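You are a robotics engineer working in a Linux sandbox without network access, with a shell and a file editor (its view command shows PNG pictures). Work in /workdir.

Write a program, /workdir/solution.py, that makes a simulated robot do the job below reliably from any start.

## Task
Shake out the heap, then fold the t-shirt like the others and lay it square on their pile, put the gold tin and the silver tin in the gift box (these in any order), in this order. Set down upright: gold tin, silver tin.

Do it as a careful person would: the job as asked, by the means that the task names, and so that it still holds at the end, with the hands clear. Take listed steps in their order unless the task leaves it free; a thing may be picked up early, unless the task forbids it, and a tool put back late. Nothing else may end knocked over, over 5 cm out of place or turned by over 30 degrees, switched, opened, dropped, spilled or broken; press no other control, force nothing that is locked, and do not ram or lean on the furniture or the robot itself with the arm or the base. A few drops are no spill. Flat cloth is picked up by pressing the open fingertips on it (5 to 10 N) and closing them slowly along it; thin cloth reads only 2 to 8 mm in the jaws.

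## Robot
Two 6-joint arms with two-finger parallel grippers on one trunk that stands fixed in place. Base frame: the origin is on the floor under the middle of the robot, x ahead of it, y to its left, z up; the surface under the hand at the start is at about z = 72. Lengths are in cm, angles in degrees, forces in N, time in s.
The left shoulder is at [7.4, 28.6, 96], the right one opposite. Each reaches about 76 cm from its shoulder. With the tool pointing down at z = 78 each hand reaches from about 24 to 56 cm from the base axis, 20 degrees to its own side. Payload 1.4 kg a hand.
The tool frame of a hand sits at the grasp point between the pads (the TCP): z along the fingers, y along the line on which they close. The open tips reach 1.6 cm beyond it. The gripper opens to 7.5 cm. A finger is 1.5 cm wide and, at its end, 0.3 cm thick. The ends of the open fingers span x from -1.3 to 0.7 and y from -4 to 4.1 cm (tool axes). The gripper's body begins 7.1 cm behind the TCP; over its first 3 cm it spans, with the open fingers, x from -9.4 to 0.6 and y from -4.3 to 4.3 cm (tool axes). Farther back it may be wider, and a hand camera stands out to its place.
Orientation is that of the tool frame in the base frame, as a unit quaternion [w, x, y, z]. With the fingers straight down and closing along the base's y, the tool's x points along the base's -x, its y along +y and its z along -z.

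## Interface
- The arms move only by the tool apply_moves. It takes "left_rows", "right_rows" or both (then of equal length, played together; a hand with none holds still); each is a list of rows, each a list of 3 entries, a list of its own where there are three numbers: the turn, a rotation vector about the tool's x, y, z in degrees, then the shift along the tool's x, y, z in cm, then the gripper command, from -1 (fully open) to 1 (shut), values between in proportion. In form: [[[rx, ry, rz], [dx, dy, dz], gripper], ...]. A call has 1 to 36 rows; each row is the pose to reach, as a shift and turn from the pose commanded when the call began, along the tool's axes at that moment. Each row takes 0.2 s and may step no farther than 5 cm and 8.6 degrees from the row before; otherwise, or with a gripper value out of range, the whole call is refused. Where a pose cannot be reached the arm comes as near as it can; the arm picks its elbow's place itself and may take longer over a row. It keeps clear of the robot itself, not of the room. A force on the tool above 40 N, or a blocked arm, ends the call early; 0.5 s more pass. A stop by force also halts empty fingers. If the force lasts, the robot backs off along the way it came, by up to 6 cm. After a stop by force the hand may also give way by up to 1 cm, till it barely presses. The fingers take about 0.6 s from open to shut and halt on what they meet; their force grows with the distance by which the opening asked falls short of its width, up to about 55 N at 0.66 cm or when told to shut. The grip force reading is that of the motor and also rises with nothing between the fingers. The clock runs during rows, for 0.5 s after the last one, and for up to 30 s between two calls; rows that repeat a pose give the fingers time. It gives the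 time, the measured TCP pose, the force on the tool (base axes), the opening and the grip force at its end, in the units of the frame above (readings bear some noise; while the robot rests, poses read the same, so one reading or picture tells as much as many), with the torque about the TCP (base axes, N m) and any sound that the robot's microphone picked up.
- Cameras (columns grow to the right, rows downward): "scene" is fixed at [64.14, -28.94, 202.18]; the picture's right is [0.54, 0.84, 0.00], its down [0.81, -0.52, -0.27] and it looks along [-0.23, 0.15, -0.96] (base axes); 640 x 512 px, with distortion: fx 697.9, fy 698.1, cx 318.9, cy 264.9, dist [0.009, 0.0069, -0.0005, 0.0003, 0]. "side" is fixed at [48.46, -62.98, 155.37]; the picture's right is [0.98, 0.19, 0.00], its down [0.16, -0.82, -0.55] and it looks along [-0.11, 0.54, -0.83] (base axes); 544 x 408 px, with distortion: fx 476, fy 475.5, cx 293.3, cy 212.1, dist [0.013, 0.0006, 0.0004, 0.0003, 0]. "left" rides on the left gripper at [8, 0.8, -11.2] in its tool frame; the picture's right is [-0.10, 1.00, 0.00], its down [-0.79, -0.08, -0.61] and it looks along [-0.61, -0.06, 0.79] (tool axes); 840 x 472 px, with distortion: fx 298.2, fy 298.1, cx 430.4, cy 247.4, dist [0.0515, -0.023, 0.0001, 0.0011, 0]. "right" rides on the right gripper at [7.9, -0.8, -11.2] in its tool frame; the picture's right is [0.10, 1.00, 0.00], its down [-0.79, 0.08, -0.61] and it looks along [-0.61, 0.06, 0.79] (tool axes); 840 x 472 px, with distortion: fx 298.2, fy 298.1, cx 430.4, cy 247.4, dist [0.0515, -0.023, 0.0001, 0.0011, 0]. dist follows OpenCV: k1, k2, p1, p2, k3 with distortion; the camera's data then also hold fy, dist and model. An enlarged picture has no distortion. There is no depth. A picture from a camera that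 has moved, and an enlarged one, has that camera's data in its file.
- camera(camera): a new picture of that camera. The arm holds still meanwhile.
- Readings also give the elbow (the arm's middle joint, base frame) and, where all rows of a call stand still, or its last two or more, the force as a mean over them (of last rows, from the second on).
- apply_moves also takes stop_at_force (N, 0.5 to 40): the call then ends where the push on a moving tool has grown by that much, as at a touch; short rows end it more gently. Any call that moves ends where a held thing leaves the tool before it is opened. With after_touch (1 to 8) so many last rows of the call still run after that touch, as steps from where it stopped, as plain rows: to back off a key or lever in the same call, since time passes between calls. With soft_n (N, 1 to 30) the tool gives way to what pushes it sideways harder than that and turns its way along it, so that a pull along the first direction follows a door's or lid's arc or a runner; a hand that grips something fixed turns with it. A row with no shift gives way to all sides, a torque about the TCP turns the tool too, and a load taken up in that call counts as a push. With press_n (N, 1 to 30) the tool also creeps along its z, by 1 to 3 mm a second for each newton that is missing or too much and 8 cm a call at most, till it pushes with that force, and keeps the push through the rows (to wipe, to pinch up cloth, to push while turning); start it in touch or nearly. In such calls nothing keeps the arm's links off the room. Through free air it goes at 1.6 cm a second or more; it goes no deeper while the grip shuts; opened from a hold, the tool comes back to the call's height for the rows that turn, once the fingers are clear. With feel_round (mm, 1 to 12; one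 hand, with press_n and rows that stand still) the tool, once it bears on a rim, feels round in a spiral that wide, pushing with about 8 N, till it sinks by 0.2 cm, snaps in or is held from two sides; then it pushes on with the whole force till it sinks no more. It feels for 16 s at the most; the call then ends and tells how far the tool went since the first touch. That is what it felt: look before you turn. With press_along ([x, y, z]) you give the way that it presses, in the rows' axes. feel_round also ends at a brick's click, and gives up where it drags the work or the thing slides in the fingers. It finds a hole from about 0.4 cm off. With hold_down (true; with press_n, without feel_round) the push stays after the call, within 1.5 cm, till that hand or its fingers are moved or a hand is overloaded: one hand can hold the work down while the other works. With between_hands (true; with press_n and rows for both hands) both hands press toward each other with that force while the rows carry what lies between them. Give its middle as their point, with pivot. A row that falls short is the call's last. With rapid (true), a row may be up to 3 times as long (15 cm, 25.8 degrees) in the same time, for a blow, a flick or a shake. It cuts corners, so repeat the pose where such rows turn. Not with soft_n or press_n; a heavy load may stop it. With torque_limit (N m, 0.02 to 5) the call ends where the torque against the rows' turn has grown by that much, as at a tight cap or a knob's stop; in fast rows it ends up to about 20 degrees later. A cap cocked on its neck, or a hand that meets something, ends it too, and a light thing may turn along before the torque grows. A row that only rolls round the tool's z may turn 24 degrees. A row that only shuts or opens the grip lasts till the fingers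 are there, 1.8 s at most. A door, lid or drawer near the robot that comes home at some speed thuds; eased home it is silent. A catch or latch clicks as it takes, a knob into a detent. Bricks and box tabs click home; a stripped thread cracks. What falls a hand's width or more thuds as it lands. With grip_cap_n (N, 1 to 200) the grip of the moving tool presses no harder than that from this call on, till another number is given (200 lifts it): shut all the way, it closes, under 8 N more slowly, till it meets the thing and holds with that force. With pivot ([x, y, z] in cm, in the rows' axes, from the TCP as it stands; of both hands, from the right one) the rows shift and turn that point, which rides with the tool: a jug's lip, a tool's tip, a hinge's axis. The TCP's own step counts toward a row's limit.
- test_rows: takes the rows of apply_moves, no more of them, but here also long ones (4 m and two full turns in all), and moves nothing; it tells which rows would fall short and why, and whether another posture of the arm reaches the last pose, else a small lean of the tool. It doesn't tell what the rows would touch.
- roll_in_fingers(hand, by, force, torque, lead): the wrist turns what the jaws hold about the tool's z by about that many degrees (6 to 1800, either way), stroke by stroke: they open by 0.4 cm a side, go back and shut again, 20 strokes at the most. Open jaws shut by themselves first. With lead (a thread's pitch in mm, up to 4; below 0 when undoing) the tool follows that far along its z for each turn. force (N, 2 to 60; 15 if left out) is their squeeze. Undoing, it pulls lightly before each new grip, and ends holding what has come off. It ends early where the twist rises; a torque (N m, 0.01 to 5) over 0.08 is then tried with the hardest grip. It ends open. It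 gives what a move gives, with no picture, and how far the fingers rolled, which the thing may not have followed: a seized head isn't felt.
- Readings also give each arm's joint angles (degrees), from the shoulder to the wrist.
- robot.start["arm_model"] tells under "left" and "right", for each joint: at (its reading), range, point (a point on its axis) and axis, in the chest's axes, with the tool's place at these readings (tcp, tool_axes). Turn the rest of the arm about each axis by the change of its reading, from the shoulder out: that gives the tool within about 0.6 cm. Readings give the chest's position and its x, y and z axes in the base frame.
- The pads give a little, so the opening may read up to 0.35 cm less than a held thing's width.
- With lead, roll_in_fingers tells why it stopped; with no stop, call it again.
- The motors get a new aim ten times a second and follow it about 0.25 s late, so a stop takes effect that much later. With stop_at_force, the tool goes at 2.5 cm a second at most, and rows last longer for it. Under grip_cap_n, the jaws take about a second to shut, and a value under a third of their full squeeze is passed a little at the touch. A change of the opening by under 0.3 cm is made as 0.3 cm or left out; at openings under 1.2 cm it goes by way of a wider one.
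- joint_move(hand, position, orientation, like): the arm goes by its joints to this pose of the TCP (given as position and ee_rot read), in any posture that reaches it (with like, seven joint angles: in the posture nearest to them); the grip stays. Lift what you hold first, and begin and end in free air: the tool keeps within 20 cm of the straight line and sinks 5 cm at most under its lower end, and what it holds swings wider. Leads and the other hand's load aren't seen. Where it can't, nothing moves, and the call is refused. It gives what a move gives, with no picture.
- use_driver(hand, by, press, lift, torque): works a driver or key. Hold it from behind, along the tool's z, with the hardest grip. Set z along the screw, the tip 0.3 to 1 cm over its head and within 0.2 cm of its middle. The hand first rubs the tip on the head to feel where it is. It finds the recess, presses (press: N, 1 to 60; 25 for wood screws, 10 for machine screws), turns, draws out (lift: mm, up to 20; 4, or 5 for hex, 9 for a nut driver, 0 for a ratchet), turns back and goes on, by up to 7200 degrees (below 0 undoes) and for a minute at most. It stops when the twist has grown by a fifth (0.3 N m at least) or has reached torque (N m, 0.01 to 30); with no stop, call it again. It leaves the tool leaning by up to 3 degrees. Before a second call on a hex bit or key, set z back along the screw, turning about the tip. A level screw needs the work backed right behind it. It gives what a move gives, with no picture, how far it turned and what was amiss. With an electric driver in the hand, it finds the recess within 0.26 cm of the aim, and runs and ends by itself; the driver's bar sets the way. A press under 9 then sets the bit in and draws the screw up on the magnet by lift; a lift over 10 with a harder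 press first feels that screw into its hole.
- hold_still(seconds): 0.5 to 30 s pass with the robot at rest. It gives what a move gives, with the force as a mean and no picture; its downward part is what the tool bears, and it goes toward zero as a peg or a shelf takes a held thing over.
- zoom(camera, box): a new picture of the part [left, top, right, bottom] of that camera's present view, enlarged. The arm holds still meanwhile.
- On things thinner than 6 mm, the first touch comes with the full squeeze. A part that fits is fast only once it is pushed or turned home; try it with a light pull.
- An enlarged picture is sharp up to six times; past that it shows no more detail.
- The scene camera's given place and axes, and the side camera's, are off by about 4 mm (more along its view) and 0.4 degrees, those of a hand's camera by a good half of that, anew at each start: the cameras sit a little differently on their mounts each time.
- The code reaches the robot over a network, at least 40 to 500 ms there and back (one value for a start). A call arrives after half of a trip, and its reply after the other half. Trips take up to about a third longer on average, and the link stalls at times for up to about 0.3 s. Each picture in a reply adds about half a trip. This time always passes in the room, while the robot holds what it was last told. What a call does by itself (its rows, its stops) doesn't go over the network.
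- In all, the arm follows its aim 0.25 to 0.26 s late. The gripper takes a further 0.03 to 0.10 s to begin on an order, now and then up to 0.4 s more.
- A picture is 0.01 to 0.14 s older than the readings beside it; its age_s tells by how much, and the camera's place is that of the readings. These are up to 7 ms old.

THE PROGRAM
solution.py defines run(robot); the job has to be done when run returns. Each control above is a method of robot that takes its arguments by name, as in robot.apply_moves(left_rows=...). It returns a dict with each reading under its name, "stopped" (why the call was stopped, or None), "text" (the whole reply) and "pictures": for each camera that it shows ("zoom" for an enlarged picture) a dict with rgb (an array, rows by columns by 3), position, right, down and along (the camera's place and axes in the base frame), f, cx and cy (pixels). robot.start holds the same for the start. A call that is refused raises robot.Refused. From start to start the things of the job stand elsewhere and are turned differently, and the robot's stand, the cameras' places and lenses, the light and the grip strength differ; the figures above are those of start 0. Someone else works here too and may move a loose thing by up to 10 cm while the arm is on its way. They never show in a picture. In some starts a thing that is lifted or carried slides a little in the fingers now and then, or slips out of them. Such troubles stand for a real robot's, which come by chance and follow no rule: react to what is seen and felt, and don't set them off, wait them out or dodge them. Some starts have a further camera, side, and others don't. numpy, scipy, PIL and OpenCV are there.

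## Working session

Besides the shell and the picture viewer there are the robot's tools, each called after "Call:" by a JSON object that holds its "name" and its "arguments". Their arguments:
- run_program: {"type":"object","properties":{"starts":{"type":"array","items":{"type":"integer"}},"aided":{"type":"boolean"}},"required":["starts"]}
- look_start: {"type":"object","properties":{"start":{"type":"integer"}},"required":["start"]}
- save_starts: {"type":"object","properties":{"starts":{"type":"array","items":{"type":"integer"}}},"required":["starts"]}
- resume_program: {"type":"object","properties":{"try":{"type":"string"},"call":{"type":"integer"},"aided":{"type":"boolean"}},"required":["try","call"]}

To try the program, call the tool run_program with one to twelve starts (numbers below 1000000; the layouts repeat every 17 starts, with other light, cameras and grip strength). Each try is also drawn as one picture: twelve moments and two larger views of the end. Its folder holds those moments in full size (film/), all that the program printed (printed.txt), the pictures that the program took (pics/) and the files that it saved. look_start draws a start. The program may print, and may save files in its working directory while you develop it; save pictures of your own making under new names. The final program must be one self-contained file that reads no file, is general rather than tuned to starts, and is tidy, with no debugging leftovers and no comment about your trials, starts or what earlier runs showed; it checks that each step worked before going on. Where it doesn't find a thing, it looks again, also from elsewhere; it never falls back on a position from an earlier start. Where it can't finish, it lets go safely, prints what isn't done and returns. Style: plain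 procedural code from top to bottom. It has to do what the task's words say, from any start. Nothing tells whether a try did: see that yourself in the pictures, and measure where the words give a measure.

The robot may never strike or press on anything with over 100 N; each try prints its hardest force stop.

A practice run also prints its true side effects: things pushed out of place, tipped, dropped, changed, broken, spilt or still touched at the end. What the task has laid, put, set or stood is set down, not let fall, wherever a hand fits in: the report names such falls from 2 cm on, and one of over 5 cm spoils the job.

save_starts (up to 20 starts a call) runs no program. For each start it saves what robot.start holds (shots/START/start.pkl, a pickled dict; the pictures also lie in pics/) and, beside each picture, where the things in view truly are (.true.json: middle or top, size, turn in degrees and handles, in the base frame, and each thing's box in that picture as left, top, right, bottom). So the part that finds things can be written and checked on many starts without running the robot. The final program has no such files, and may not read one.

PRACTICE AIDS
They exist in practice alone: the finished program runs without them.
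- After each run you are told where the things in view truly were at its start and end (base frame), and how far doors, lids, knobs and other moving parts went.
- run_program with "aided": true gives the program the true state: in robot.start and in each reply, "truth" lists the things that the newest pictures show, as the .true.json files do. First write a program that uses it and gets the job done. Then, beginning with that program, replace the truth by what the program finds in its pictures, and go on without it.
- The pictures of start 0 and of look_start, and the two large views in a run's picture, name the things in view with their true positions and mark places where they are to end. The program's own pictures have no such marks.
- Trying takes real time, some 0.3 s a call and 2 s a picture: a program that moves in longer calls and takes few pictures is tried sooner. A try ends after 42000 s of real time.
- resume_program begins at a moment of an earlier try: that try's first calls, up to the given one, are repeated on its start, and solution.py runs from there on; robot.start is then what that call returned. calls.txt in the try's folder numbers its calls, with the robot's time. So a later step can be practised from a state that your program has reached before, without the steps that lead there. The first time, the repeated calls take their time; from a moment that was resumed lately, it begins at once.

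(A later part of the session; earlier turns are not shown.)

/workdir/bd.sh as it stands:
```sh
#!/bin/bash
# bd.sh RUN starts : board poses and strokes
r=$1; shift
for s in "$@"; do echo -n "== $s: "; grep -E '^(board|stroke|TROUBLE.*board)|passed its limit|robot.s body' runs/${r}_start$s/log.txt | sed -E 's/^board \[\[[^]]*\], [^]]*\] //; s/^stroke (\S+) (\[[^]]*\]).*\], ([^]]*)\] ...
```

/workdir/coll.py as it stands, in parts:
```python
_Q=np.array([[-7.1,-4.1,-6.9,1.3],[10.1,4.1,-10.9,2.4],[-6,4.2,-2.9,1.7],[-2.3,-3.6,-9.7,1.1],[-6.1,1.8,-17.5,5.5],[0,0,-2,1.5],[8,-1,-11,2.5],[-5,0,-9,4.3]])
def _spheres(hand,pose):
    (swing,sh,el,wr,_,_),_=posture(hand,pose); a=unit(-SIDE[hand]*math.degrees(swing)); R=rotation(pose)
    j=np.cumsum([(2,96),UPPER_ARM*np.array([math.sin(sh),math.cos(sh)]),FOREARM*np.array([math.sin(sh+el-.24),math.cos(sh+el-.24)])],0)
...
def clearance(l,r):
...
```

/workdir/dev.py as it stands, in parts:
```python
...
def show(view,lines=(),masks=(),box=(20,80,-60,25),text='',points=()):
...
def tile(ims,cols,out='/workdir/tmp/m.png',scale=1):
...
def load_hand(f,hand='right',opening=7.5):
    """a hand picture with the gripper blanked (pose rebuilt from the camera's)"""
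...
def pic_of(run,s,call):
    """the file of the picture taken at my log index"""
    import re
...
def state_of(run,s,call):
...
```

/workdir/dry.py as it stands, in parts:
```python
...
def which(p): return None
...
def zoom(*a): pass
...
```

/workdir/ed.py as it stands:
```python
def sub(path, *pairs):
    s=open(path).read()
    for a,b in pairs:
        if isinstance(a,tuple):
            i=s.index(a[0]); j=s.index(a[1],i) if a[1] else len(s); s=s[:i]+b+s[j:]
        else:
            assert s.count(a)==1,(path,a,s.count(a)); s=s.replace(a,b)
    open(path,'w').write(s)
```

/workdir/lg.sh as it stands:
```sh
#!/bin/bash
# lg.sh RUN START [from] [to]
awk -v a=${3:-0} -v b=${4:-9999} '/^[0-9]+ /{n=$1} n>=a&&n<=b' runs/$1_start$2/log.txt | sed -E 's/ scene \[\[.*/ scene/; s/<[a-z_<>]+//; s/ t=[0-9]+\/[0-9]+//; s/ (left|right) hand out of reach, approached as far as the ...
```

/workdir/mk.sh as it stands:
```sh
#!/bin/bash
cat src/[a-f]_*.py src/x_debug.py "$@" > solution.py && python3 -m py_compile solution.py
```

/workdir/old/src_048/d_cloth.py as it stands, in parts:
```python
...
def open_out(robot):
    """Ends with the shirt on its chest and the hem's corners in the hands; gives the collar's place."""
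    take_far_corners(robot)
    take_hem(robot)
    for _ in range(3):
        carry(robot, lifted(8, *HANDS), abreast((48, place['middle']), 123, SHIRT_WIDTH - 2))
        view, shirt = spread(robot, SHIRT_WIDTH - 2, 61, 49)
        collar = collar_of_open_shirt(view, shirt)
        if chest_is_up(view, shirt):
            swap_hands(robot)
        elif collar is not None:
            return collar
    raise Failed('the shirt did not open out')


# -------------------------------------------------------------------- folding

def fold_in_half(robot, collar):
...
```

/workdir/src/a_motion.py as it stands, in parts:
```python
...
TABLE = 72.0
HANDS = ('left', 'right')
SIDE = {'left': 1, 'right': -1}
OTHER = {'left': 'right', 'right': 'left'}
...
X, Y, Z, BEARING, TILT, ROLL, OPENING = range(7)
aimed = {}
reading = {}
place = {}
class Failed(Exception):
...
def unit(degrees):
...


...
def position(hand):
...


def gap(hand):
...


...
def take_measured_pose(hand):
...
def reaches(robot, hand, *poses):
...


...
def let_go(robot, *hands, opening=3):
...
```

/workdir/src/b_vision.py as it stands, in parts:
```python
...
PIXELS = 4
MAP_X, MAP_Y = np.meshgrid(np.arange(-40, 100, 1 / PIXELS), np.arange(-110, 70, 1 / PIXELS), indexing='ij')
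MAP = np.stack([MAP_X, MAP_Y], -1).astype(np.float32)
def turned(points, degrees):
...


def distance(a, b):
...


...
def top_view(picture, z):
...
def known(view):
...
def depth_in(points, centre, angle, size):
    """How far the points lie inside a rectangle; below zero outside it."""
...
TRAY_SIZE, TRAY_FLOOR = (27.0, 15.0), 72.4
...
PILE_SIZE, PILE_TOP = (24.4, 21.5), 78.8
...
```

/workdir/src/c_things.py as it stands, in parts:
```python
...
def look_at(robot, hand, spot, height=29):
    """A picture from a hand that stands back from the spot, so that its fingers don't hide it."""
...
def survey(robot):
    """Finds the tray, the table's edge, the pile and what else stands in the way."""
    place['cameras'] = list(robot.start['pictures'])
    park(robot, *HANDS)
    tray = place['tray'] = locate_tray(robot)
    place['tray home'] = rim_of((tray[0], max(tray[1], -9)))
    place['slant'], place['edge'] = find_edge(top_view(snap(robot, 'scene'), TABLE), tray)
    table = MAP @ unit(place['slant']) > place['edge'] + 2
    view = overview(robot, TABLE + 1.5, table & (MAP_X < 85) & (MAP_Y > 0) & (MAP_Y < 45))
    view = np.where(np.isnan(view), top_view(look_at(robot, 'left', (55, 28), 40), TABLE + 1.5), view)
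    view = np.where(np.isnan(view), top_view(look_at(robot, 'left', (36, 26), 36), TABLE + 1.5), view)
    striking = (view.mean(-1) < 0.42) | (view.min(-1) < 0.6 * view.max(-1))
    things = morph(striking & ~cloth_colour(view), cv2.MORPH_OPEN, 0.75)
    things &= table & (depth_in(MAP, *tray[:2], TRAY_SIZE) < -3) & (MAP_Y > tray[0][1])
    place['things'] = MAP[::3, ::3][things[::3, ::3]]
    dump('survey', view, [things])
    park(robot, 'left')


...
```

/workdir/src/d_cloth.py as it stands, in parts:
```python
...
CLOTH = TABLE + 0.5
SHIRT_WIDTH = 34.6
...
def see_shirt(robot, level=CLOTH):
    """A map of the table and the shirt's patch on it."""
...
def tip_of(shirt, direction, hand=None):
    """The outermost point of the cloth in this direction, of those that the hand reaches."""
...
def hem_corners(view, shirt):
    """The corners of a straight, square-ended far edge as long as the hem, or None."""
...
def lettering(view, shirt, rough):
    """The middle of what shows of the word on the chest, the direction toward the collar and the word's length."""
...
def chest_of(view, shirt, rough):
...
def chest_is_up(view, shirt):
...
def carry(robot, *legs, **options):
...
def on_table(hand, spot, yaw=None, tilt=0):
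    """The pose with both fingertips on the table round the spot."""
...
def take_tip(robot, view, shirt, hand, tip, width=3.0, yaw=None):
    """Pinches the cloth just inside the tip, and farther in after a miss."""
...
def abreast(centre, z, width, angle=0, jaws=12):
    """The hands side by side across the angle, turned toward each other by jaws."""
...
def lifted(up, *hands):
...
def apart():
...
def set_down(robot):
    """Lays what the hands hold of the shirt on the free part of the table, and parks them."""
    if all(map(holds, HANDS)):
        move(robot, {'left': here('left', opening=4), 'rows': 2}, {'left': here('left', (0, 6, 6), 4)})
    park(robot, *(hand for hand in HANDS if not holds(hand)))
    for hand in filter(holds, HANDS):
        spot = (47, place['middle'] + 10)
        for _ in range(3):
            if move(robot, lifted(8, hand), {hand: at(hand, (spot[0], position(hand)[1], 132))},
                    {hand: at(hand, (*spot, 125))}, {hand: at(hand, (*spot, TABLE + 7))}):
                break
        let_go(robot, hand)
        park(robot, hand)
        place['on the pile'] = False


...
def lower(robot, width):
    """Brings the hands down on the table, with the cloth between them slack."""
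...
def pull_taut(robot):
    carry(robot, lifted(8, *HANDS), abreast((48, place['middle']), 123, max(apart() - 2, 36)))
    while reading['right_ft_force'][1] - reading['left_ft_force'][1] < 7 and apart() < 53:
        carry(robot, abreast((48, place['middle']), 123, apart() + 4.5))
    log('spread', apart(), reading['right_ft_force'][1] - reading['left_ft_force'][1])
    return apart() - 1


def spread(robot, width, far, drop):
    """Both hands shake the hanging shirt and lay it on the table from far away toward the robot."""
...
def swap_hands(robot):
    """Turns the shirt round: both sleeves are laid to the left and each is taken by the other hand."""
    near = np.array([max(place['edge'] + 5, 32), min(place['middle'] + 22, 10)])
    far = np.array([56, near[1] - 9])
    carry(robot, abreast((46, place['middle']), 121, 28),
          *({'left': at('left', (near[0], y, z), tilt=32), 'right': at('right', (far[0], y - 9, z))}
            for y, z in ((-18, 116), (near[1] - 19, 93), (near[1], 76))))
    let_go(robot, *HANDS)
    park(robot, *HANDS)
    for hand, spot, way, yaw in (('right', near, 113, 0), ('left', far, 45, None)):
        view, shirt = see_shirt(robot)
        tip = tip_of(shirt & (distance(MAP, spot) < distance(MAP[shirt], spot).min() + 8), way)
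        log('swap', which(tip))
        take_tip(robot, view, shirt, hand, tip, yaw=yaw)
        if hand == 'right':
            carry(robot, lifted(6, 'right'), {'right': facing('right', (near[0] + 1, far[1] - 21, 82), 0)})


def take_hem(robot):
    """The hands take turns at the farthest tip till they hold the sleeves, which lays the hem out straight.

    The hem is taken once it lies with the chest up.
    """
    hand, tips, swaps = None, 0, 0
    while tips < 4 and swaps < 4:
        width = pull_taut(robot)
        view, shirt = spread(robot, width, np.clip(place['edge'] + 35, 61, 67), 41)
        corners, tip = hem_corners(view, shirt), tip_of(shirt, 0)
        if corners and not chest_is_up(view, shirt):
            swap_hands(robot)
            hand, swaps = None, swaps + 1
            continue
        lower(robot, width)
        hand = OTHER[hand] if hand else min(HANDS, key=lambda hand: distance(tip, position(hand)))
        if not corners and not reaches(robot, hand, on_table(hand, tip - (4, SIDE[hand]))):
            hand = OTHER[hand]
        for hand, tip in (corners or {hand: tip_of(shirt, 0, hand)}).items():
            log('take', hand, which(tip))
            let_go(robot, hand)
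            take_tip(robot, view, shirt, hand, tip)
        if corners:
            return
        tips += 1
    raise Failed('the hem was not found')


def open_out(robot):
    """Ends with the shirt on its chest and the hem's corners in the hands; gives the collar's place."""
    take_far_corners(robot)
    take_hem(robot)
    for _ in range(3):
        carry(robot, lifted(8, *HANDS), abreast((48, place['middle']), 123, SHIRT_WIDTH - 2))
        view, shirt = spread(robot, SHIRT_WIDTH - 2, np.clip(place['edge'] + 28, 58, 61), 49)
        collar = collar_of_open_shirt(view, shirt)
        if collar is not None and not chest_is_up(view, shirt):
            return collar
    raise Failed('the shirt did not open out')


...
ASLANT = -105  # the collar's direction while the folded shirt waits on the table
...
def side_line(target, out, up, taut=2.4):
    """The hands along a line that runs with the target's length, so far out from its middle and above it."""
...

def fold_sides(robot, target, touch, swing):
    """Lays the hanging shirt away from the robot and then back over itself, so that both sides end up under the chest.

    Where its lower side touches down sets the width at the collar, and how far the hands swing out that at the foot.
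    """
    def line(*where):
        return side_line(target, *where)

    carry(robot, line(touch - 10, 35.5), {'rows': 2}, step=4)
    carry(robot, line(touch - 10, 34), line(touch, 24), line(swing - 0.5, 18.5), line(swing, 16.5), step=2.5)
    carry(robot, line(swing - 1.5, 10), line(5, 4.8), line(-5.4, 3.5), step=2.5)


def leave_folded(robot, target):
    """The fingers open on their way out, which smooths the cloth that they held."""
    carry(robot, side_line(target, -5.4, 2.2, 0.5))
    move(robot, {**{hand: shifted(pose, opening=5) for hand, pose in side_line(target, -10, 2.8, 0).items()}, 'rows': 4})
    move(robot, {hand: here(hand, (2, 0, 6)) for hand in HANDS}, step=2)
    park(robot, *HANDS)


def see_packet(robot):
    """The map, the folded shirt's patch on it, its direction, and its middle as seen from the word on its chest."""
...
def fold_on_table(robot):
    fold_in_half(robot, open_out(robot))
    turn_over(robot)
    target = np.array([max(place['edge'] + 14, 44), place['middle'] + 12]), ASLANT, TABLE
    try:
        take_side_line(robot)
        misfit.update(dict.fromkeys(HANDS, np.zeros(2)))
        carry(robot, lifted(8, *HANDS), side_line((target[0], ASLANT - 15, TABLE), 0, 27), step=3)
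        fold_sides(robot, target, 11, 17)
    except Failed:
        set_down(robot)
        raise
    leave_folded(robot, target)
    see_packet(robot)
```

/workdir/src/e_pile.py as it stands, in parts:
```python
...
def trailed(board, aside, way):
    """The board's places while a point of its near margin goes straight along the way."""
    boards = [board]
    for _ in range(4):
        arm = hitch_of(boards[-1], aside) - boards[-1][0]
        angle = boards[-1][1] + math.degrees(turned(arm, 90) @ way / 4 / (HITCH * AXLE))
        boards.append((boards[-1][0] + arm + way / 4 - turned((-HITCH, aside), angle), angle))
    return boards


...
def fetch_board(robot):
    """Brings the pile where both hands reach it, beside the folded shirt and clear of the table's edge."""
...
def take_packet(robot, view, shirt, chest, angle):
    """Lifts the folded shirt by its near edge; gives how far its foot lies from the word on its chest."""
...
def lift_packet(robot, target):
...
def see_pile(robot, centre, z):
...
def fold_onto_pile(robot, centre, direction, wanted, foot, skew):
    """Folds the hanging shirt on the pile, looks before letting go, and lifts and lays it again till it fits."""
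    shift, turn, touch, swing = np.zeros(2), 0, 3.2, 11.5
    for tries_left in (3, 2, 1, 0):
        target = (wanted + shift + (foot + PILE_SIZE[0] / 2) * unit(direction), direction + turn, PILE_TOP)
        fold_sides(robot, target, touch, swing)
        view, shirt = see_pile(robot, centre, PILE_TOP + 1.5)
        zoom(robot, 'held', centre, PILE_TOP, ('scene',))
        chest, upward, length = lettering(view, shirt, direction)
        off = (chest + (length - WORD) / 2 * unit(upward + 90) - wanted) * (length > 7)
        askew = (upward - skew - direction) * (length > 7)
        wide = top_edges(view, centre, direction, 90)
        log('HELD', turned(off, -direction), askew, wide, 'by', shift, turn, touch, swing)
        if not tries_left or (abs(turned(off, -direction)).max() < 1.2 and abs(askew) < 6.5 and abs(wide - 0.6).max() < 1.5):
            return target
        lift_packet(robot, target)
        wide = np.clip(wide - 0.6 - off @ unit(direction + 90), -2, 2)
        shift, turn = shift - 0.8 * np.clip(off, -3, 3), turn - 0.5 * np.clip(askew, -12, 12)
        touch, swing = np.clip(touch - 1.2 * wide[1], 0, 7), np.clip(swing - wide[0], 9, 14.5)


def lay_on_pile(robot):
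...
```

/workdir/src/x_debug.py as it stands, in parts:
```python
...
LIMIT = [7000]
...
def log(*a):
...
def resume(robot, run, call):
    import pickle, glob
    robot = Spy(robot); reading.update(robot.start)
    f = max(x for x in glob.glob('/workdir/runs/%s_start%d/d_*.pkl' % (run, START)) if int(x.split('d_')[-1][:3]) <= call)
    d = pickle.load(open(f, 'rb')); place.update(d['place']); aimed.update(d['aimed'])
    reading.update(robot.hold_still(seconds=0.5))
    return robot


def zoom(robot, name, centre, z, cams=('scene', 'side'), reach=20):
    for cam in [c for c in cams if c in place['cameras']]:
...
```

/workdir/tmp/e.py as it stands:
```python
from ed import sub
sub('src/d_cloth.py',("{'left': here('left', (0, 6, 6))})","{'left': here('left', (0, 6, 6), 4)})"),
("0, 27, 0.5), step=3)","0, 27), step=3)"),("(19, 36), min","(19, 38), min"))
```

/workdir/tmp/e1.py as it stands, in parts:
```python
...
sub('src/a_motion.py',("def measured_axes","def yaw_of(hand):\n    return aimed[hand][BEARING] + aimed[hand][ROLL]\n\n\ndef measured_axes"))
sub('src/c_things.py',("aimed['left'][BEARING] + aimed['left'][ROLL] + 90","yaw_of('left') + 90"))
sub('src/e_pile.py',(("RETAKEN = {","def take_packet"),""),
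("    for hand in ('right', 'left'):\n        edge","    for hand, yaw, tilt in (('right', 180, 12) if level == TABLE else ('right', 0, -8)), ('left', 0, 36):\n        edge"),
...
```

```bash
cd /workdir && python3 - <<'E'
from ed import sub
sub('src/c_things.py',
("    view = np.where(np.isnan(view), top_view(look_at(robot, 'left', (55, 28), 40)","    unsure = ~known(view)  # a hand's camera may be off by some cm along its view\n    view = np.where(np.isnan(view), top_view(look_at(robot, 'left', (55, 28), 40)"),
("    place['things'] = MAP[::3, ::3][things[::3, ::3]]","    things |= np.roll(things & unsure, 5 * PIXELS, 0)\n    place['things'] = MAP[::3, ::3][things[::3, ::3]]"))
sub('src/d_cloth.py',
("max(apart() - 2, 36)))","max(apart() - 2, 32)))"),
(("def take_hem","def open_out"),'''def take_instead(robot, view, shirt, tips):
    for hand, tip in tips.items():
        log('take', hand, which(tip))
        let_go(robot, hand)
        take_tip(robot, view, shirt, hand, tip)


def take_hem(robot):
    """The hands take turns at the farthest tip till they hold the sleeves, which lays the hem out straight."""
    hand = None
    for _ in range(5):
        width = pull_taut(robot)
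        view, shirt = spread(robot, width, np.clip(place['edge'] + 35, 61, 67), 41)
        corners, tip = hem_corners(view, shirt), tip_of(shirt, 0)
        lower(robot, width)
        if corners:
            take_instead(robot, view, shirt, corners)
            return
        hand = OTHER[hand] if hand else min(HANDS, key=lambda hand: distance(tip, position(hand)))
        if not reaches(robot, hand, on_table(hand, tip - (4, SIDE[hand]))):
            hand = OTHER[hand]
        take_instead(robot, view, shirt, {hand: tip_of(shirt, 0, hand)})
    raise Failed('the hem was not found')


'''),
("""    for _ in range(3):
        carry(robot, lifted(8, *HANDS), abreast((48, place['middle']), 123, SHIRT_WIDTH - 2))""","""    for _ in range(4):
        carry(robot, lifted(8, *HANDS), abreast((48, place['middle']), 123, SHIRT_WIDTH - 2))"""),
("""        if collar is not None and not chest_is_up(view, shirt):
            return collar
""","""        if chest_is_up(view, shirt):
            sleeves = shirt & (MAP_X > tip_of(shirt, 0)[0] - 15)
            lower(robot, SHIRT_WIDTH)
            take_instead(robot, view, shirt, {hand: tip_of(sleeves, 65 * SIDE[hand], hand) for hand in HANDS})
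            swap_hands(robot)
            take_hem(robot)
        elif collar is not None:
            return collar
"""),
("    carry(robot, abreast((46, place['middle']), 121, 28),","    carry(robot, lifted(8, *HANDS), abreast((46, place['middle']), 121, 28),"),
(("def fold_sides","def leave_folded"),'''def fold_sides(robot, target, touch, *turning):
    """Lays the hanging shirt away from the robot and then back over itself, so that both sides end up under the chest.

    Its lower side touches down so far out, and the hands turn round by way of the given places.
    """
    carry(robot, side_line(target, touch - 10, 35.5), {'rows': 2}, step=4)
    for way in (((touch - 10, 34), (touch, 24), *turning[:-1]), (turning[-1], (5, 4.8), (-5.4, 3.5))):
        carry(robot, *(side_line(target, *where) for where in way), step=2.5)


'''),
("fold_sides(robot, target, 11, 17)","fold_sides(robot, target, 9, (16, 19), (10, 12))"))
sub('src/e_pile.py',("fold_sides(robot, target, touch, swing)","fold_sides(robot, target, touch, (swing - 0.5, 18.5), (swing, 16.5), (swing - 1.5, 10))"),
('''and lifts and lays it again till it fits."""''','''and lifts and lays it again till it fits.

    Where its lower side touches down sets the width at the collar, and how far the hands swing out that at the foot.
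    """'''))
E
grep -n -A8 'def fold_sides' old/src_044/d_cloth.py | head -14; cat src/t3.py; sed -n '148,153p' runs/050_start42/calls.txt; W=130 ./lg.sh 050 42 149 153;  sed -n '/^def chest_is_up/,/^def /p' old/src_048/d_cloth.py
```

```text
357:def fold_sides(robot, grips, centres, direction, level):
358-    """Lays the hanging shirt away from the robot and then back over itself, so that both sides end up under the chest.
359-
360-    A grip tells how far from the packet's foot the hand holds, how much cloth is in its jaws and how these are turned.
361-    """
362-    def line(out, up, lying=0, taut=1.0):
363-        poses = {}
364-        for hand, (along, caught, yaw) in grips.items():
365-            offset = (along - FOLDED[0] / 2 - SIDE[hand] * taut / 2, out + caught * unit(lying)[1])


def run(robot):
    robot = resume(robot, '045', 79)
    try:
        pile = find_pile(snap(robot, 'scene'), place['pile'][0])
        take_packet(robot, *see_packet(robot), TABLE)
        target = (*pile[:2], PILE_TOP)
        line = lambda *w: side_line(target, RETAKEN, *w)
        for name, touch, swing, low in (('a', 3.5, 12.5, 11), ('b', 0, 10, 9), ('c', 0, 14, 13)):
            carry(robot, line(touch - 10, 37), {'rows': 2}, step=4)
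            carry(robot, line(touch - 10, 34), line(touch, 24), line(swing - 0.5, 18.5), line(swing, 16), step=2.5)
            zoom(robot, name + 'turn', pile[0] + (4, 0), PILE_TOP, ('side',), 23)
            carry(robot, line(low, 10), line(5, 4.8), line(-5.4, 3.5), step=2.5)
            zoom(robot, name + 'held', pile[0] + (2, -2), PILE_TOP)
            snap(robot, 'scene'); log('TRUE', shirt_truth()['corners'], [(t['centre'][:2], t['yaw']) for k, t in TRUTH.items() if 'folded' in k])
            carry(robot, line(2, 16), line(0, 30), step=4)
    except (Failed, TimeoutError) as trouble:
        print('Not done:', trouble)
148 328.0 s apply_moves
149 328.4 s camera
150 330.3 s apply_moves
151 336.1 s apply_moves
152 339.9 s apply_moves
153 341.7 s apply_moves
149 measure_misfit right
misfit right [37.5, -9.7] [2.0, 4.2] 11.36
150 pinch r 38.9,-5.6,77.0,17,22,0 e-0.4,-0.4,-0.4 1° F-1,-0,1 w6.99
151 pinch r 38.9,-5.6,76.3,17,22,0 e0.1,0.0,-1.0 1° F1,1,-1 w0.72
152 carry l 48.6,4.8,100.6,-55,38,115 e-1.1,-1.2,-0.8 3° F-0,-3,-0 w0.49 | r 40.0,-11.8,100.8,52,20,8 e0.7,1.5,0.4 2° F0,2,-0 w0.7
153 carry l 47.1,5.6,109.1,-55,38,130 e-0.6,-1.0,-0.3 4° F-2,-5,-0 w0.49 | r 42.5,-12.8,109.2,41,28,34 e0.2,1.4,-0.2 5° F-1,4,0 w0
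def chest_is_up(view, shirt):
    warm = (view[..., 0] > 1.15 * view[..., 2]) & (view[..., 0] > 0.35)
    return (warm & morph(shirt, cv2.MORPH_ERODE, 1)).sum() > 3 * PIXELS ** 2


def straight_edge(shirt, rough):
```

```bash
cd /workdir && for s in 050_start39 050_start41 050_start42 048_start0 048_start9 048_start10 048_start12 048_start15; do echo -n "$s: "; grep -E '^(misfit|side line)' runs/$s/log.txt | grep -m1 -B4 -A2 'side line' | grep misfit | sed -E 's/misfit (.)[a-z]* \[([0-9]+)[^,]*, (-?[0-9]+)[^]]*\] (\[[^]]*\]).*/\1@\2,\3\4/' | paste -sd' '; done; cat > tmp/mf.py <<'E'
from dev import *
ims=[]
for s,c0,c,spot in ((39,168,175,(36.8,-.3)),(42,142,149,(37.5,-9.7))):
    v,sh,t=state_of('050',s,c0); p=load_hand(pic_of('050',s,c)); b=(spot[0]-14,spot[0]+14,spot[1]-14,spot[1]+14)
    ims+=[show(v,box=b,points=[spot]),show(top_view(p,CLOTH),box=b,points=[spot])]
tile(ims,4,scale=3)
E
python3 tmp/mf.py
```

```text
050_start39: l@55,5[-1.5, -0.5] r@57,-24[2.2, -0.2] l@40,7[-0.5, -0.8] r@40,-22[1.0, 2.2] l@51,3[0.2, 0.5] r@36,-0[0.2, 3.8]
050_start41: l@54,3[-1.0, -0.0] r@55,-26[1.8, -0.8] l@35,7[1.0, -0.0] r@34,-23[1.2, -0.0] l@49,6[0.5, 0.5] r@35,0[0.2, 1.5]
050_start42: l@55,-7[1.5, -1.5] r@50,-37[2.2, 0.2] l@38,-6[-0.2, -0.0] r@39,-37[0.8, 1.8] l@52,-5[1.0, -0.0] r@37,-9[2.0, 4.2]
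048_start0: l@57,-5[0.5, -1.2] r@55,-35[-0.0, -1.8] l@39,-2[-0.8, -1.2] r@37,-32[0.2, -0.0] l@51,-2[1.0, -0.8] r@36,-7[-0.0, -1.2]
048_start9: l@52,6[-0.5, -0.5] r@55,-22[0.8, 0.5] l@42,7[-0.5, -0.8] r@40,-23[-0.2, 1.5] l@52,3[0.8, -0.2] r@37,-1[-0.2, -1.2]
048_start10: l@52,4[-1.0, -0.8] r@55,-25[1.2, 0.5] l@40,2[-1.5, -1.0] r@39,-28[-0.8, 0.8] l@51,0[-0.0, -0.5] r@36,-5[-1.0, -1.2]
048_start12: l@51,1[-0.2, -0.5] r@52,-28[1.5, 0.2] l@37,5[0.2, -0.5] r@37,-25[0.5, -0.0] l@50,2[1.5, 0.2] r@36,-3[1.8, -2.0]
048_start15: l@55,3[-0.2, -1.2] r@54,-26[0.5, -0.2] l@36,6[0.2, -0.8] r@35,-23[0.2, 0.2] l@52,2[0.8, 0.2] r@36,-2[-0.8, -2.2]
```

View /workdir/tmp/m.png

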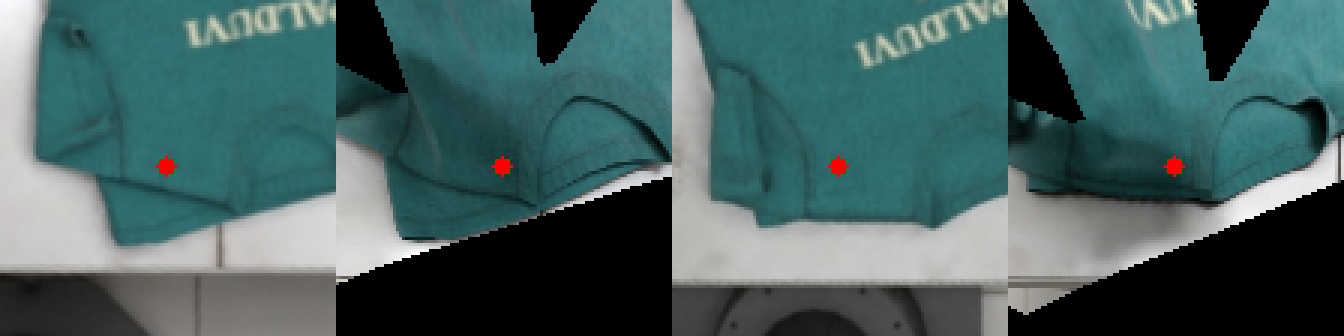

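```bash
cd /workdir && python3 - <<'E'
from ed import sub
sub('src/x_debug.py',("    reading.update(robot.hold_still(seconds=0.5))\n","""    reading.update(robot.hold_still(seconds=0.5))
    place['free'] = (MAP_X > max(place['edge'] + 1, 23)) & (MAP_Y < place['middle'] + 28) & (depth_in(MAP, *place['tray'][:2], TRAY_SIZE) < -1)
    for hand in HANDS:
        take_measured_pose(hand); aimed[hand][OPENING] = 0 if gap(hand) < 1.5 else gap(hand)
"""))
E
cat > src/t4.py <<'E'


def run(robot):
    robot = resume(robot, '050', 151)
    LIMIT[0] = 2400
    try:
        target = np.array([max(place['edge'] + 14, 44), place['middle'] + 12]), ASLANT, TABLE
        carry(robot, lifted(8, *HANDS), side_line((target[0], ASLANT - 15, TABLE), 0, 27), step=3)
        fold_sides(robot, target, 9, (16, 19), (10, 12))
        view, shirt = see_shirt(robot, TABLE + 1.5); lettering(view, shirt, ASLANT)
        leave_folded(robot, target)
        see_packet(robot)
        fetch_board(robot)
        lay_on_pile(robot)
    except (Failed, TimeoutError) as trouble:
        print('Not done:', trouble)
E
./mk.sh src/t4.py; python3 undef.py
```

```text
unused local pressing {'wrist'}
unused {'Y', 'X'}
```

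Call:
{"name": "resume_program", "arguments": {"try": "050_start42", "call": 151, "aided": true}}

```text
start 42: the program ran to its end; ended at 538 s after 105 calls; force stops 0; side effects: promo board was pushed out of place; gift tray was pushed out of place; picture: runs/051_start42/film.png
truly, at the start (base frame, cm): teal promo t-shirt middle [52.7, -47.9, 75.6], its own corners (two of the hem, then the upper outer ends) [[53.1, -40.6, 72.3], [54.8, -49.1, 74.0], [42.6, -49.5, 72.1], [60.4, -42.5, 72.1]], the middle of its top edge [47.9, -57.2, 72.3], 16% lying open; gold tin middle [37.7, -3.2, 75.3], turned -84.0 degrees; gift box top [51.5, -5.5, 72.8], turned -84.0 degrees; silver tin middle [38.5, -10.6, 75.3], turned -84.0 degrees; barcode reader clear key middle [36.6, 18.8, 76.3], slid to -0.0 (shut 0.0, open 0.2); gift tray middle [45.5, -6.1, 72.5], turned -84.0 degrees; barcode reader power key middle [38.0, 21.2, 76.3], slid to -0.0 (shut 0.0, open 0.2); barcode reader middle [39.0, 19.0, 74.2], turned -30.0 degrees; gift box middle [51.5, -5.5, 74.9], turned -84.0 degrees
truly, at the end (base frame, cm): teal promo t-shirt middle [40.2, -37.9, 80.2], its own corners (two of the hem, then the upper outer ends) [[48.3, -43.4, 79.0], [42.3, -45.6, 79.0], [43.7, -38.3, 79.3], [37.5, -37.0, 79.2]], the middle of its top edge [46.9, -49.5, 79.0], 26% lying open; gold tin middle [64.7, 17.6, 75.3], turned -95.0 degrees; gift box top [77.8, 12.9, 72.8], turned -95.0 degrees; silver tin middle [64.1, 10.3, 75.3], turned -95.0 degrees; folded teal t-shirt middle [41.5, -39.8, 77.8], turned -159.0 degrees; folded teal t-shirt middle [42.2, -40.2, 75.7], turned -158.0 degrees; barcode reader power key middle [38.0, 21.2, 76.3], slid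 to -0.0 (shut 0.0, open 0.2); folded teal t-shirt middle [41.6, -39.9, 73.6], turned -161.0 degrees; barcode reader clear key middle [36.6, 18.8, 76.3], slid to -0.0 (shut 0.0, open 0.2); t-shirt board middle [41.5, -39.7, 72.3], turned -161.0 degrees; barcode reader middle [39.0, 19.0, 74.2], turned -30.0 degrees; strawberry wafer pack middle [57.0, 33.5, 73.1], turned -86.0 degrees
truly, parts that move: barcode reader clear key slides from 0 (shut) to 2 (open) mm: -0 at the start, -0 to -0 on the way, -0 at the end; barcode reader power key slides from 0 (shut) to 2 (open) mm: -0 at the start, -0 to -0 on the way, -0 at the end
Not done: the shirt does not lie neat on the pile
```

```bash
cd /workdir; grep -E '^(PACKET|HELD|ONPILE|word|pile|stroke)' runs/051_start42/log.txt | cut -c1-200; ./bd.sh 051 42; python3 zm.py 'runs/051_start42' 4 420
```

```text
word [2.4, 9.7] -99.6 -105
word [2.5, 11.2] -98.14 -105
PACKET [41.3, -7.5] -102.14 print -98.14 along -9.32 15.39 near -10.58 far 7.45 fill 89.07 crease 0.0
stroke 0.92 [-0.6, 13.0] [[44.4, -73.0], -19.11] 0.12 -0.69 73.82
stroke -0.99 [-1.3, 12.9] [[42.1, -62.7], -36.94] -0.12 -0.62 73.27
stroke -1.96 [-0.1, 13.0] [[40.0, -51.2], -53.56] -0.25 -0.5 72.75
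stroke -1.96 [2.6, 12.7] [[39.9, -40.5], -67.91] -0.5 -0.69 72.5
stroke -0.86 [5.8, 11.2] [[42.0, -37.0], -74.83] 0.12 0.12 72.38
word [2.7, 13.7] -69.34 -71.05
pile [41.1, -41.0] -69.34 [[41.5, -39.2], -71.05]
word [2.5, 11.2] -98.14 -105
PACKET [41.3, -7.5] -102.14 print -98.14 along -9.32 15.39 near -10.58 far 7.45 fill 88.26 crease 0.0
word [2.6, 12.2] -57.88 -69.34
HELD [-1.2, 0.8] 7.46 [-1.5, -0.2] by [0.0, 0.0] 0 3.2 11.5
word [2.6, 9.9] -69.85 -69.34
HELD [0.1, 0.5] -4.51 [-1.0, -0.2] by [-0.2, -1.1] -3.73 5.14 13.5
word [2.7, 10.5] -65.26 -69.34
HELD [0.4, -0.7] 0.08 [-1.5, -0.2] by [-0.6, -1.2] -1.48 6.75 14.5
word [2.3, 10.9] -67.13 -69.34
HELD [-0.2, -0.1] -1.79 [-0.8, 0.5] by [-0.2, -0.7] -1.52 6.93 14.5
word [2.6, 12.1] -63.84 -69.34
ONPILE [-0.3, -0.4] 1.51 out 1.75 [1.8, -1.0, -1.5, 0.5] crease 10.88
== 42: 46 -82 -2 8<0 -0 13 -19> 0 -0 73|45 -72 -21 7<-0 -1 12 -36> -0 -0 73|42 -61 -39 7<-1 -0 13 -53> -0 -0 72|40 -51 -54 6<-1 2 12 -67> -0 -0 72|39 -46 -60 7<-0 5 11 -74> 0 0 72|41 -39 -71 7Traceback (most recent call last):
  File "/workdir/zm.py", line 11, in <module>
    cv2.imwrite('tmp/m.png',np.vstack([np.hstack(ims[i:i+cols]) for i in range(0,len(ims),cols)])); print(len(fs))
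                            ~~~~~~~~~^^^^^^^^^^^^^^^^^^^^^^^^^^^^^^^^^^^^^^^^^^^^^^^^^^^^^^^^^^^^
    return _nx.concatenate(arrs, 0, dtype=dtype, casting=casting)
           ~~~~~~~~~~~~~~~^^^^^^^^^^^^^^^^^^^^^^^^^^^^^^^^^^^^^^^
ValueError: need at least one array to concatenate
```

View /workdir/tmp/m.png

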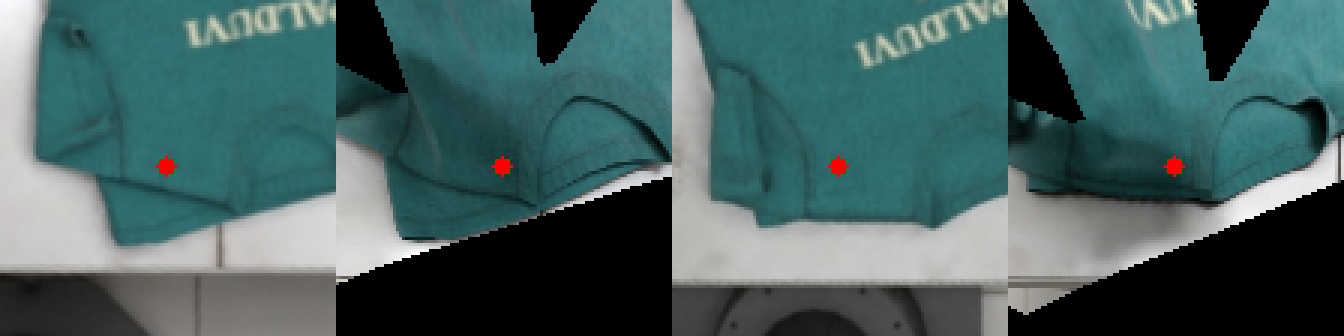

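```bash
cd /workdir && cat zm.py | head -6; python3 zm.py '051_start42' 4 420
```

```text
"""zm.py RUNDIRGLOB cols size [filter] -> montage of zooms"""
import sys,glob,cv2,numpy as np,re
fs=sorted(glob.glob(f'runs/{sys.argv[1]}/z_*.png')); cols,S=int(sys.argv[2]),int(sys.argv[3])
if len(sys.argv)>4: fs=[f for f in fs if re.search(sys.argv[4],f)]
ims=[]
for f in fs:
8
```

View /workdir/tmp/m.png

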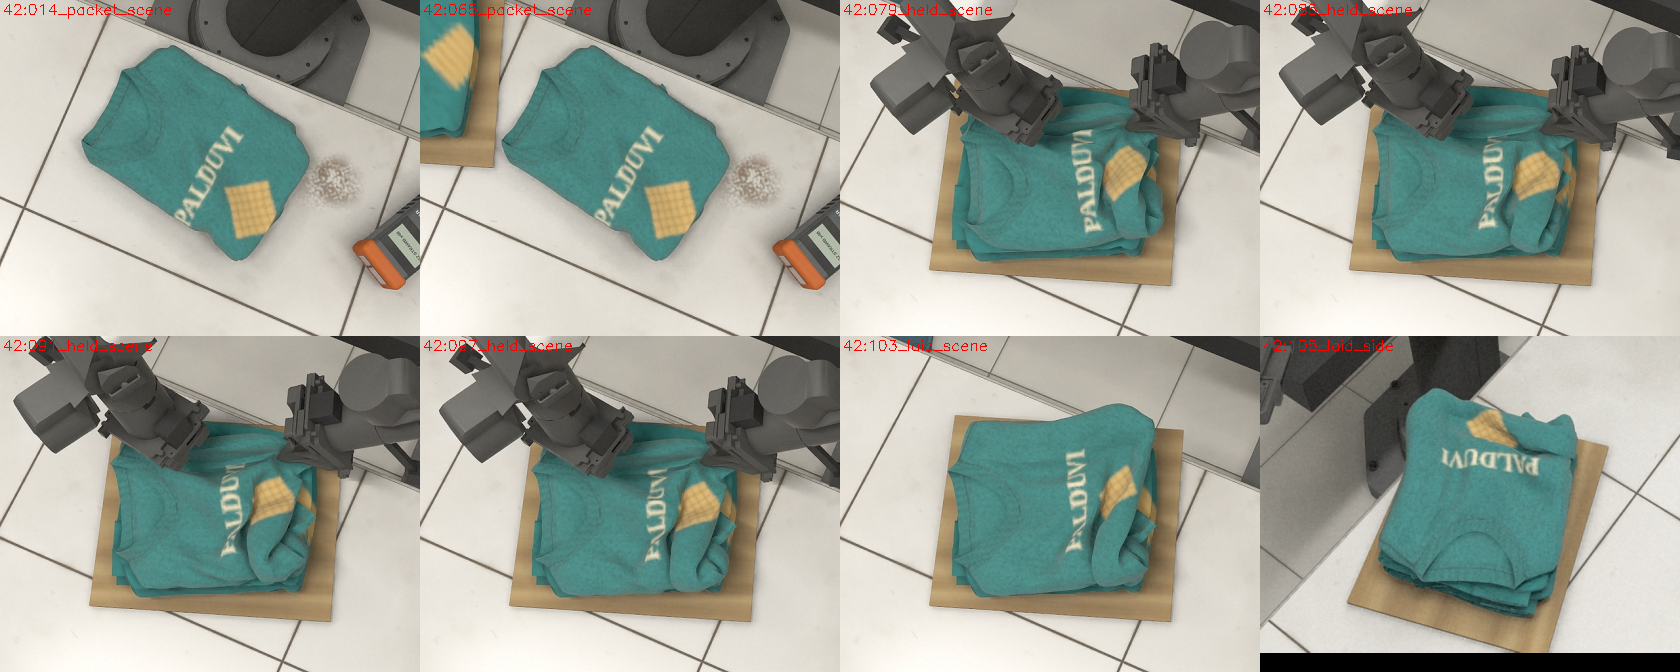

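```bash
cd /workdir && W=220 ./lg.sh 051 42 66 84 | grep -v -E 'word|scene'; grep -A12 'def side_line' old/src_048/d_cloth.py | grep -E 'taut=|lean'; for s in 0 15 9; do grep -E 'fold_sides' runs/048_start$s/log.txt | sed -n '4p;6p' | cut -c1-200; done
```

```text
66 pinch r 30.0,-15.1,78.8,66,19,0 e0.5,0.1,0.7 1° F0,0,0 w7.48
67 measure_misfit right
misfit right [30.2, -14.6] [-0.0, 1.8] 19.91
68 pinch r 30.0,-13.3,77.0,66,19,0 e-0.1,0.0,-0.1 1° F0,-1,1 w6.47
69 pinch r 33.0,-14.6,76.3,66,19,0 e-0.4,-0.1,-1.0 0° F1,1,-1 w0.78
70 pinch l 34.2,0.9,78.8,-102,19,0 e-0.3,-0.0,0.6 0° F-0,0,0 w7.48
71 measure_misfit left
misfit left [34.1, 0.4] [-0.5, -0.8] 71.69
72 pinch l 33.7,0.2,77.0,-102,19,0 e-0.0,-0.1,-0.1 1° F-0,1,1 w6.50
73 pinch l 36.9,-0.5,76.3,-102,19,0 e-0.5,-0.0,-1.0 1° F-1,-0,0 w0.90
74 carry l 40.8,0.0,109.6,-55,38,-47 e0.1,-0.2,-0.7 3° F-1,-2,-2 w0.87 | r 37.6,-16.0,109.7,39,26,39 e0.3,0.5,-0.1 2° F-0,2,-1 w0.75
75 carry l 30.0,-32.9,114.6,-69,90,-0 e0.5,0.4,-0.8 3° F1,-2,-3 w0.81 | r 36.5,-48.2,115.9,-16,34,93 e-1.4,1.5,-0.4 5° F-2,4,-1 w0.75
76 carry l 46.8,-26.7,96.0,-55,74,-14 e-0.9,-0.4,1.8 2° F2,-4,-1 w0.81 | r 53.5,-42.5,96.8,28,42,66 e-0.4,0.8,0.8 7° F-2,4,2 w0.75
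77 carry l 31.4,-32.6,83.4,-68,60,-1 e0.9,-0.1,0.4 2° F2,-3,-1 w0.81 | r 38.3,-48.1,84.2,21,12,58 e0.1,0.0,-1.0 8° F-0,3,0 w0.75
HELD [-1.2, 0.8] 7.46 [-1.5, -0.2] by [0.0, 0.0] 0 3.2 11.5
80 carry l 35.3,-30.9,115.0,-64,92,-5 e0.3,0.1,-2.9 2° F6,-8,-1 w0.81 | r 41.9,-46.3,116.4,-9,34,93 e0.3,0.6,-0.9 10° F-3,7,0 w0.75
81 carry l 32.1,-32.9,114.5,-67,94,-6 e-0.1,0.3,0.4 2° F5,-8,-2 w0.81 | r 37.5,-48.5,115.9,-15,34,93 e0.3,0.5,1.0 9° F-3,8,2 w0.75
82 carry l 49.4,-27.7,95.8,-55,84,-18 e-1.6,-0.7,2.2 3° F2,-4,-1 w0.81 | r 55.0,-43.9,96.8,27,40,66 e-0.9,-0.4,1.0 8° F-4,6,1 w0.75
83 carry l 31.7,-33.2,83.4,-68,62,-5 e1.2,0.2,0.1 3° F3,-6,-1 w0.81 | r 37.5,-49.0,84.2,19,12,58 e0.5,-0.2,-1.2 8° F0,5,1 w0.72
def side_line(target, out, up, taut=1.4):
        lean = (38, min(ahead, -55)) if hand == 'left' else (17, ahead + np.interp(up, (12, 32), (50, 15)))
        poses[hand] = tips_on(facing(hand, (*spot, level + up + 1), yaw, *lean), level + up)
207 carry<fold_sides t=405/3441 l 32.4,-29.2,114.8,-66,84,-4 e-0.0,0.5,-0.2 2° F0,-1,-2 w0.83 | r 38.2,-44.7,115.9,-9,33,93 e-0.9,1.0,0.5 3° F-2,3,-1 w0.78
209 carry<fold_sides t=412/3614 l 33.0,-29.3,83.6,-65,52,-5 e1.5,-0.2,0.0 3° F2,-0,-0 w0.83 | r 39.4,-44.7,84.2,27,11,58 e0.2,-0.6,-0.7 3° F1,1,-0 w0.76
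202 carry<fold_sides t=375/2996 l 32.3,-21.7,115.1,-63,70,-7 e0.7,0.3,0.2 2° F-0,0,-2 w0.62 | r 38.3,-38.4,115.9,1,35,93 e-0.7,0.0,-0.2 2° F-1,2,-1 w0.60
204 carry<fold_sides t=382/3132 l 33.1,-22.0,83.9,-62,38,-7 e0.9,-0.1,-0.9 2° F1,-2,-0 w0.62 | r 39.5,-38.4,84.2,36,13,58 e1.0,0.0,-0.7 2° F1,0,-1 w0.54
208 carry<fold_sides t=413/3902 l 31.3,-22.6,115.1,-64,70,-8 e-0.0,0.2,-0.0 2° F0,0,-2 w0.70 | r 36.0,-38.8,115.9,-1,35,93 e-0.6,0.1,0.6 2° F0,2,-1 w0.67
210 carry<fold_sides t=420/4048 l 32.1,-22.9,83.9,-64,38,-9 e1.5,0.0,-1.0 2° F1,0,0 w0.70 | r 37.2,-38.9,84.2,35,13,58 e0.6,-0.4,-0.3 1° F1,2,0 w0.67
```

```bash
cd /workdir && cat > src/t4.py <<'E'


def run(robot):
    robot = resume(robot, '050', 151)
    LIMIT[0] = 2400
    try:
        target = np.array([max(place['edge'] + 14, 44), place['middle'] + 12]), ASLANT, TABLE
        carry(robot, lifted(8, *HANDS), side_line((target[0], ASLANT - 15, TABLE), 0, 27), step=3)
        fold_sides(robot, target, 13, (17, 22), (12, 12))
        leave_folded(robot, target)
        see_packet(robot)
        fetch_board(robot)
        view, top = see_pile(robot, place['pile'][0], PILE_TOP)
        chest, direction = chest_of(view, top & (depth_in(MAP, *place['pile'], PILE_SIZE) > -1), place['pile'][1])
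        centre = chest + turned((3.5, -0.4), direction)
        view, shirt, chest, angle, middle, upward = see_packet(robot)
        foot = take_packet(robot, view, shirt, chest, angle)
        zoom(robot, 'hang', chest, 95, reach=25)
        target = (centre + (foot - middle + PILE_SIZE[0] / 2) * unit(direction), direction, PILE_TOP)
        for name, way in (('a', [[(-6.8, 35.5)], [(-6.8, 34), (3.2, 24)], [(11, 18.5), (11.5, 16.5)], [(10, 10)], [(5, 4.8), (-5.4, 3.5)]]),
                          ('b', [[(-6.8, 35.5), (-6.8, 34), (5, 25), (11, 22), (7, 12), (2, 6), (-5.4, 3.5)]])):
            for part in way:
                carry(robot, *(side_line(target, *w) for w in part), step=2.5)
                zoom(robot, name, centre + (2, 0), PILE_TOP + part[-1][1] / 3, reach=23)
            if name == 'a': lift_packet(robot, target)
    except (Failed, TimeoutError) as trouble:
        print('Not done:', trouble)
E
./mk.sh src/t4.py; python3 undef.py
```

```text
unused local pressing {'wrist'}
unused local run {'upward'}
unused {'X', 'Y'}
```

Call:
{"name": "resume_program", "arguments": {"try": "050_start42", "call": 151, "aided": true}}

```text
start 42: the program ran to its end; ended at 505 s after 95 calls; force stops 0; side effects: promo board was pushed out of place; gift tray was pushed out of place; promo tee is still touched; picture: runs/052_start42/film.png
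truly, at the start (base frame, cm): teal promo t-shirt middle [52.7, -47.9, 75.6], its own corners (two of the hem, then the upper outer ends) [[53.1, -40.6, 72.3], [54.8, -49.1, 74.0], [42.6, -49.5, 72.1], [60.4, -42.5, 72.1]], the middle of its top edge [47.9, -57.2, 72.3], 16% lying open; gold tin middle [37.7, -3.2, 75.3], turned -84.0 degrees; gift box top [51.5, -5.5, 72.8], turned -84.0 degrees; silver tin middle [38.5, -10.6, 75.3], turned -84.0 degrees; barcode reader clear key middle [36.6, 18.8, 76.3], slid to -0.0 (shut 0.0, open 0.2); gift tray middle [45.5, -6.1, 72.5], turned -84.0 degrees; barcode reader power key middle [38.0, 21.2, 76.3], slid to -0.0 (shut 0.0, open 0.2); barcode reader middle [39.0, 19.0, 74.2], turned -30.0 degrees; gift box middle [51.5, -5.5, 74.9], turned -84.0 degrees
truly, at the end (base frame, cm): teal promo t-shirt middle [41.3, -37.2, 81.6], its own corners (two of the hem, then the upper outer ends) [[52.7, -44.6, 79.0], [41.9, -46.3, 79.0], [42.0, -39.2, 79.4], [40.0, -38.7, 79.2]], the middle of its top edge [45.8, -49.5, 79.6], 24% lying open; gold tin middle [64.7, 17.6, 75.3], turned -95.0 degrees; gift box top [77.8, 12.9, 72.8], turned -95.0 degrees; silver tin middle [64.1, 10.3, 75.3], turned -95.0 degrees; folded teal t-shirt middle [41.7, -39.7, 77.8], turned -160.0 degrees; folded teal t-shirt middle [42.4, -40.0, 75.7], turned -159.0 degrees; folded teal t-shirt middle [41.9, -39.7, 73.6], turned -162.0 degrees; t-shirt board middle [41.7, -39.6, 72.3], turned -161.0 degrees
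truly, parts that move: barcode reader clear key slides from 0 (shut) to 2 (open) mm: -0 at the start, -0 to -0 on the way, -0 at the end; barcode reader power key slides from 0 (shut) to 2 (open) mm: -0 at the start, -0 to -0 on the way, -0 at the end
```

```bash
cd /workdir; grep -E '^(PACKET|word)' runs/052_start42/log.txt | cut -c1-200 | head -2; rm runs/052_start42/z_06*packet*; python3 zm.py '052_start42' 5 340
```

```text
word [2.8, 13.3] -96.89 -105
PACKET [42.1, -7.4] -99.39 print -96.89 along -9.37 15.33 near -11.42 far 8.22 fill 89.49 crease 2.75
15
```

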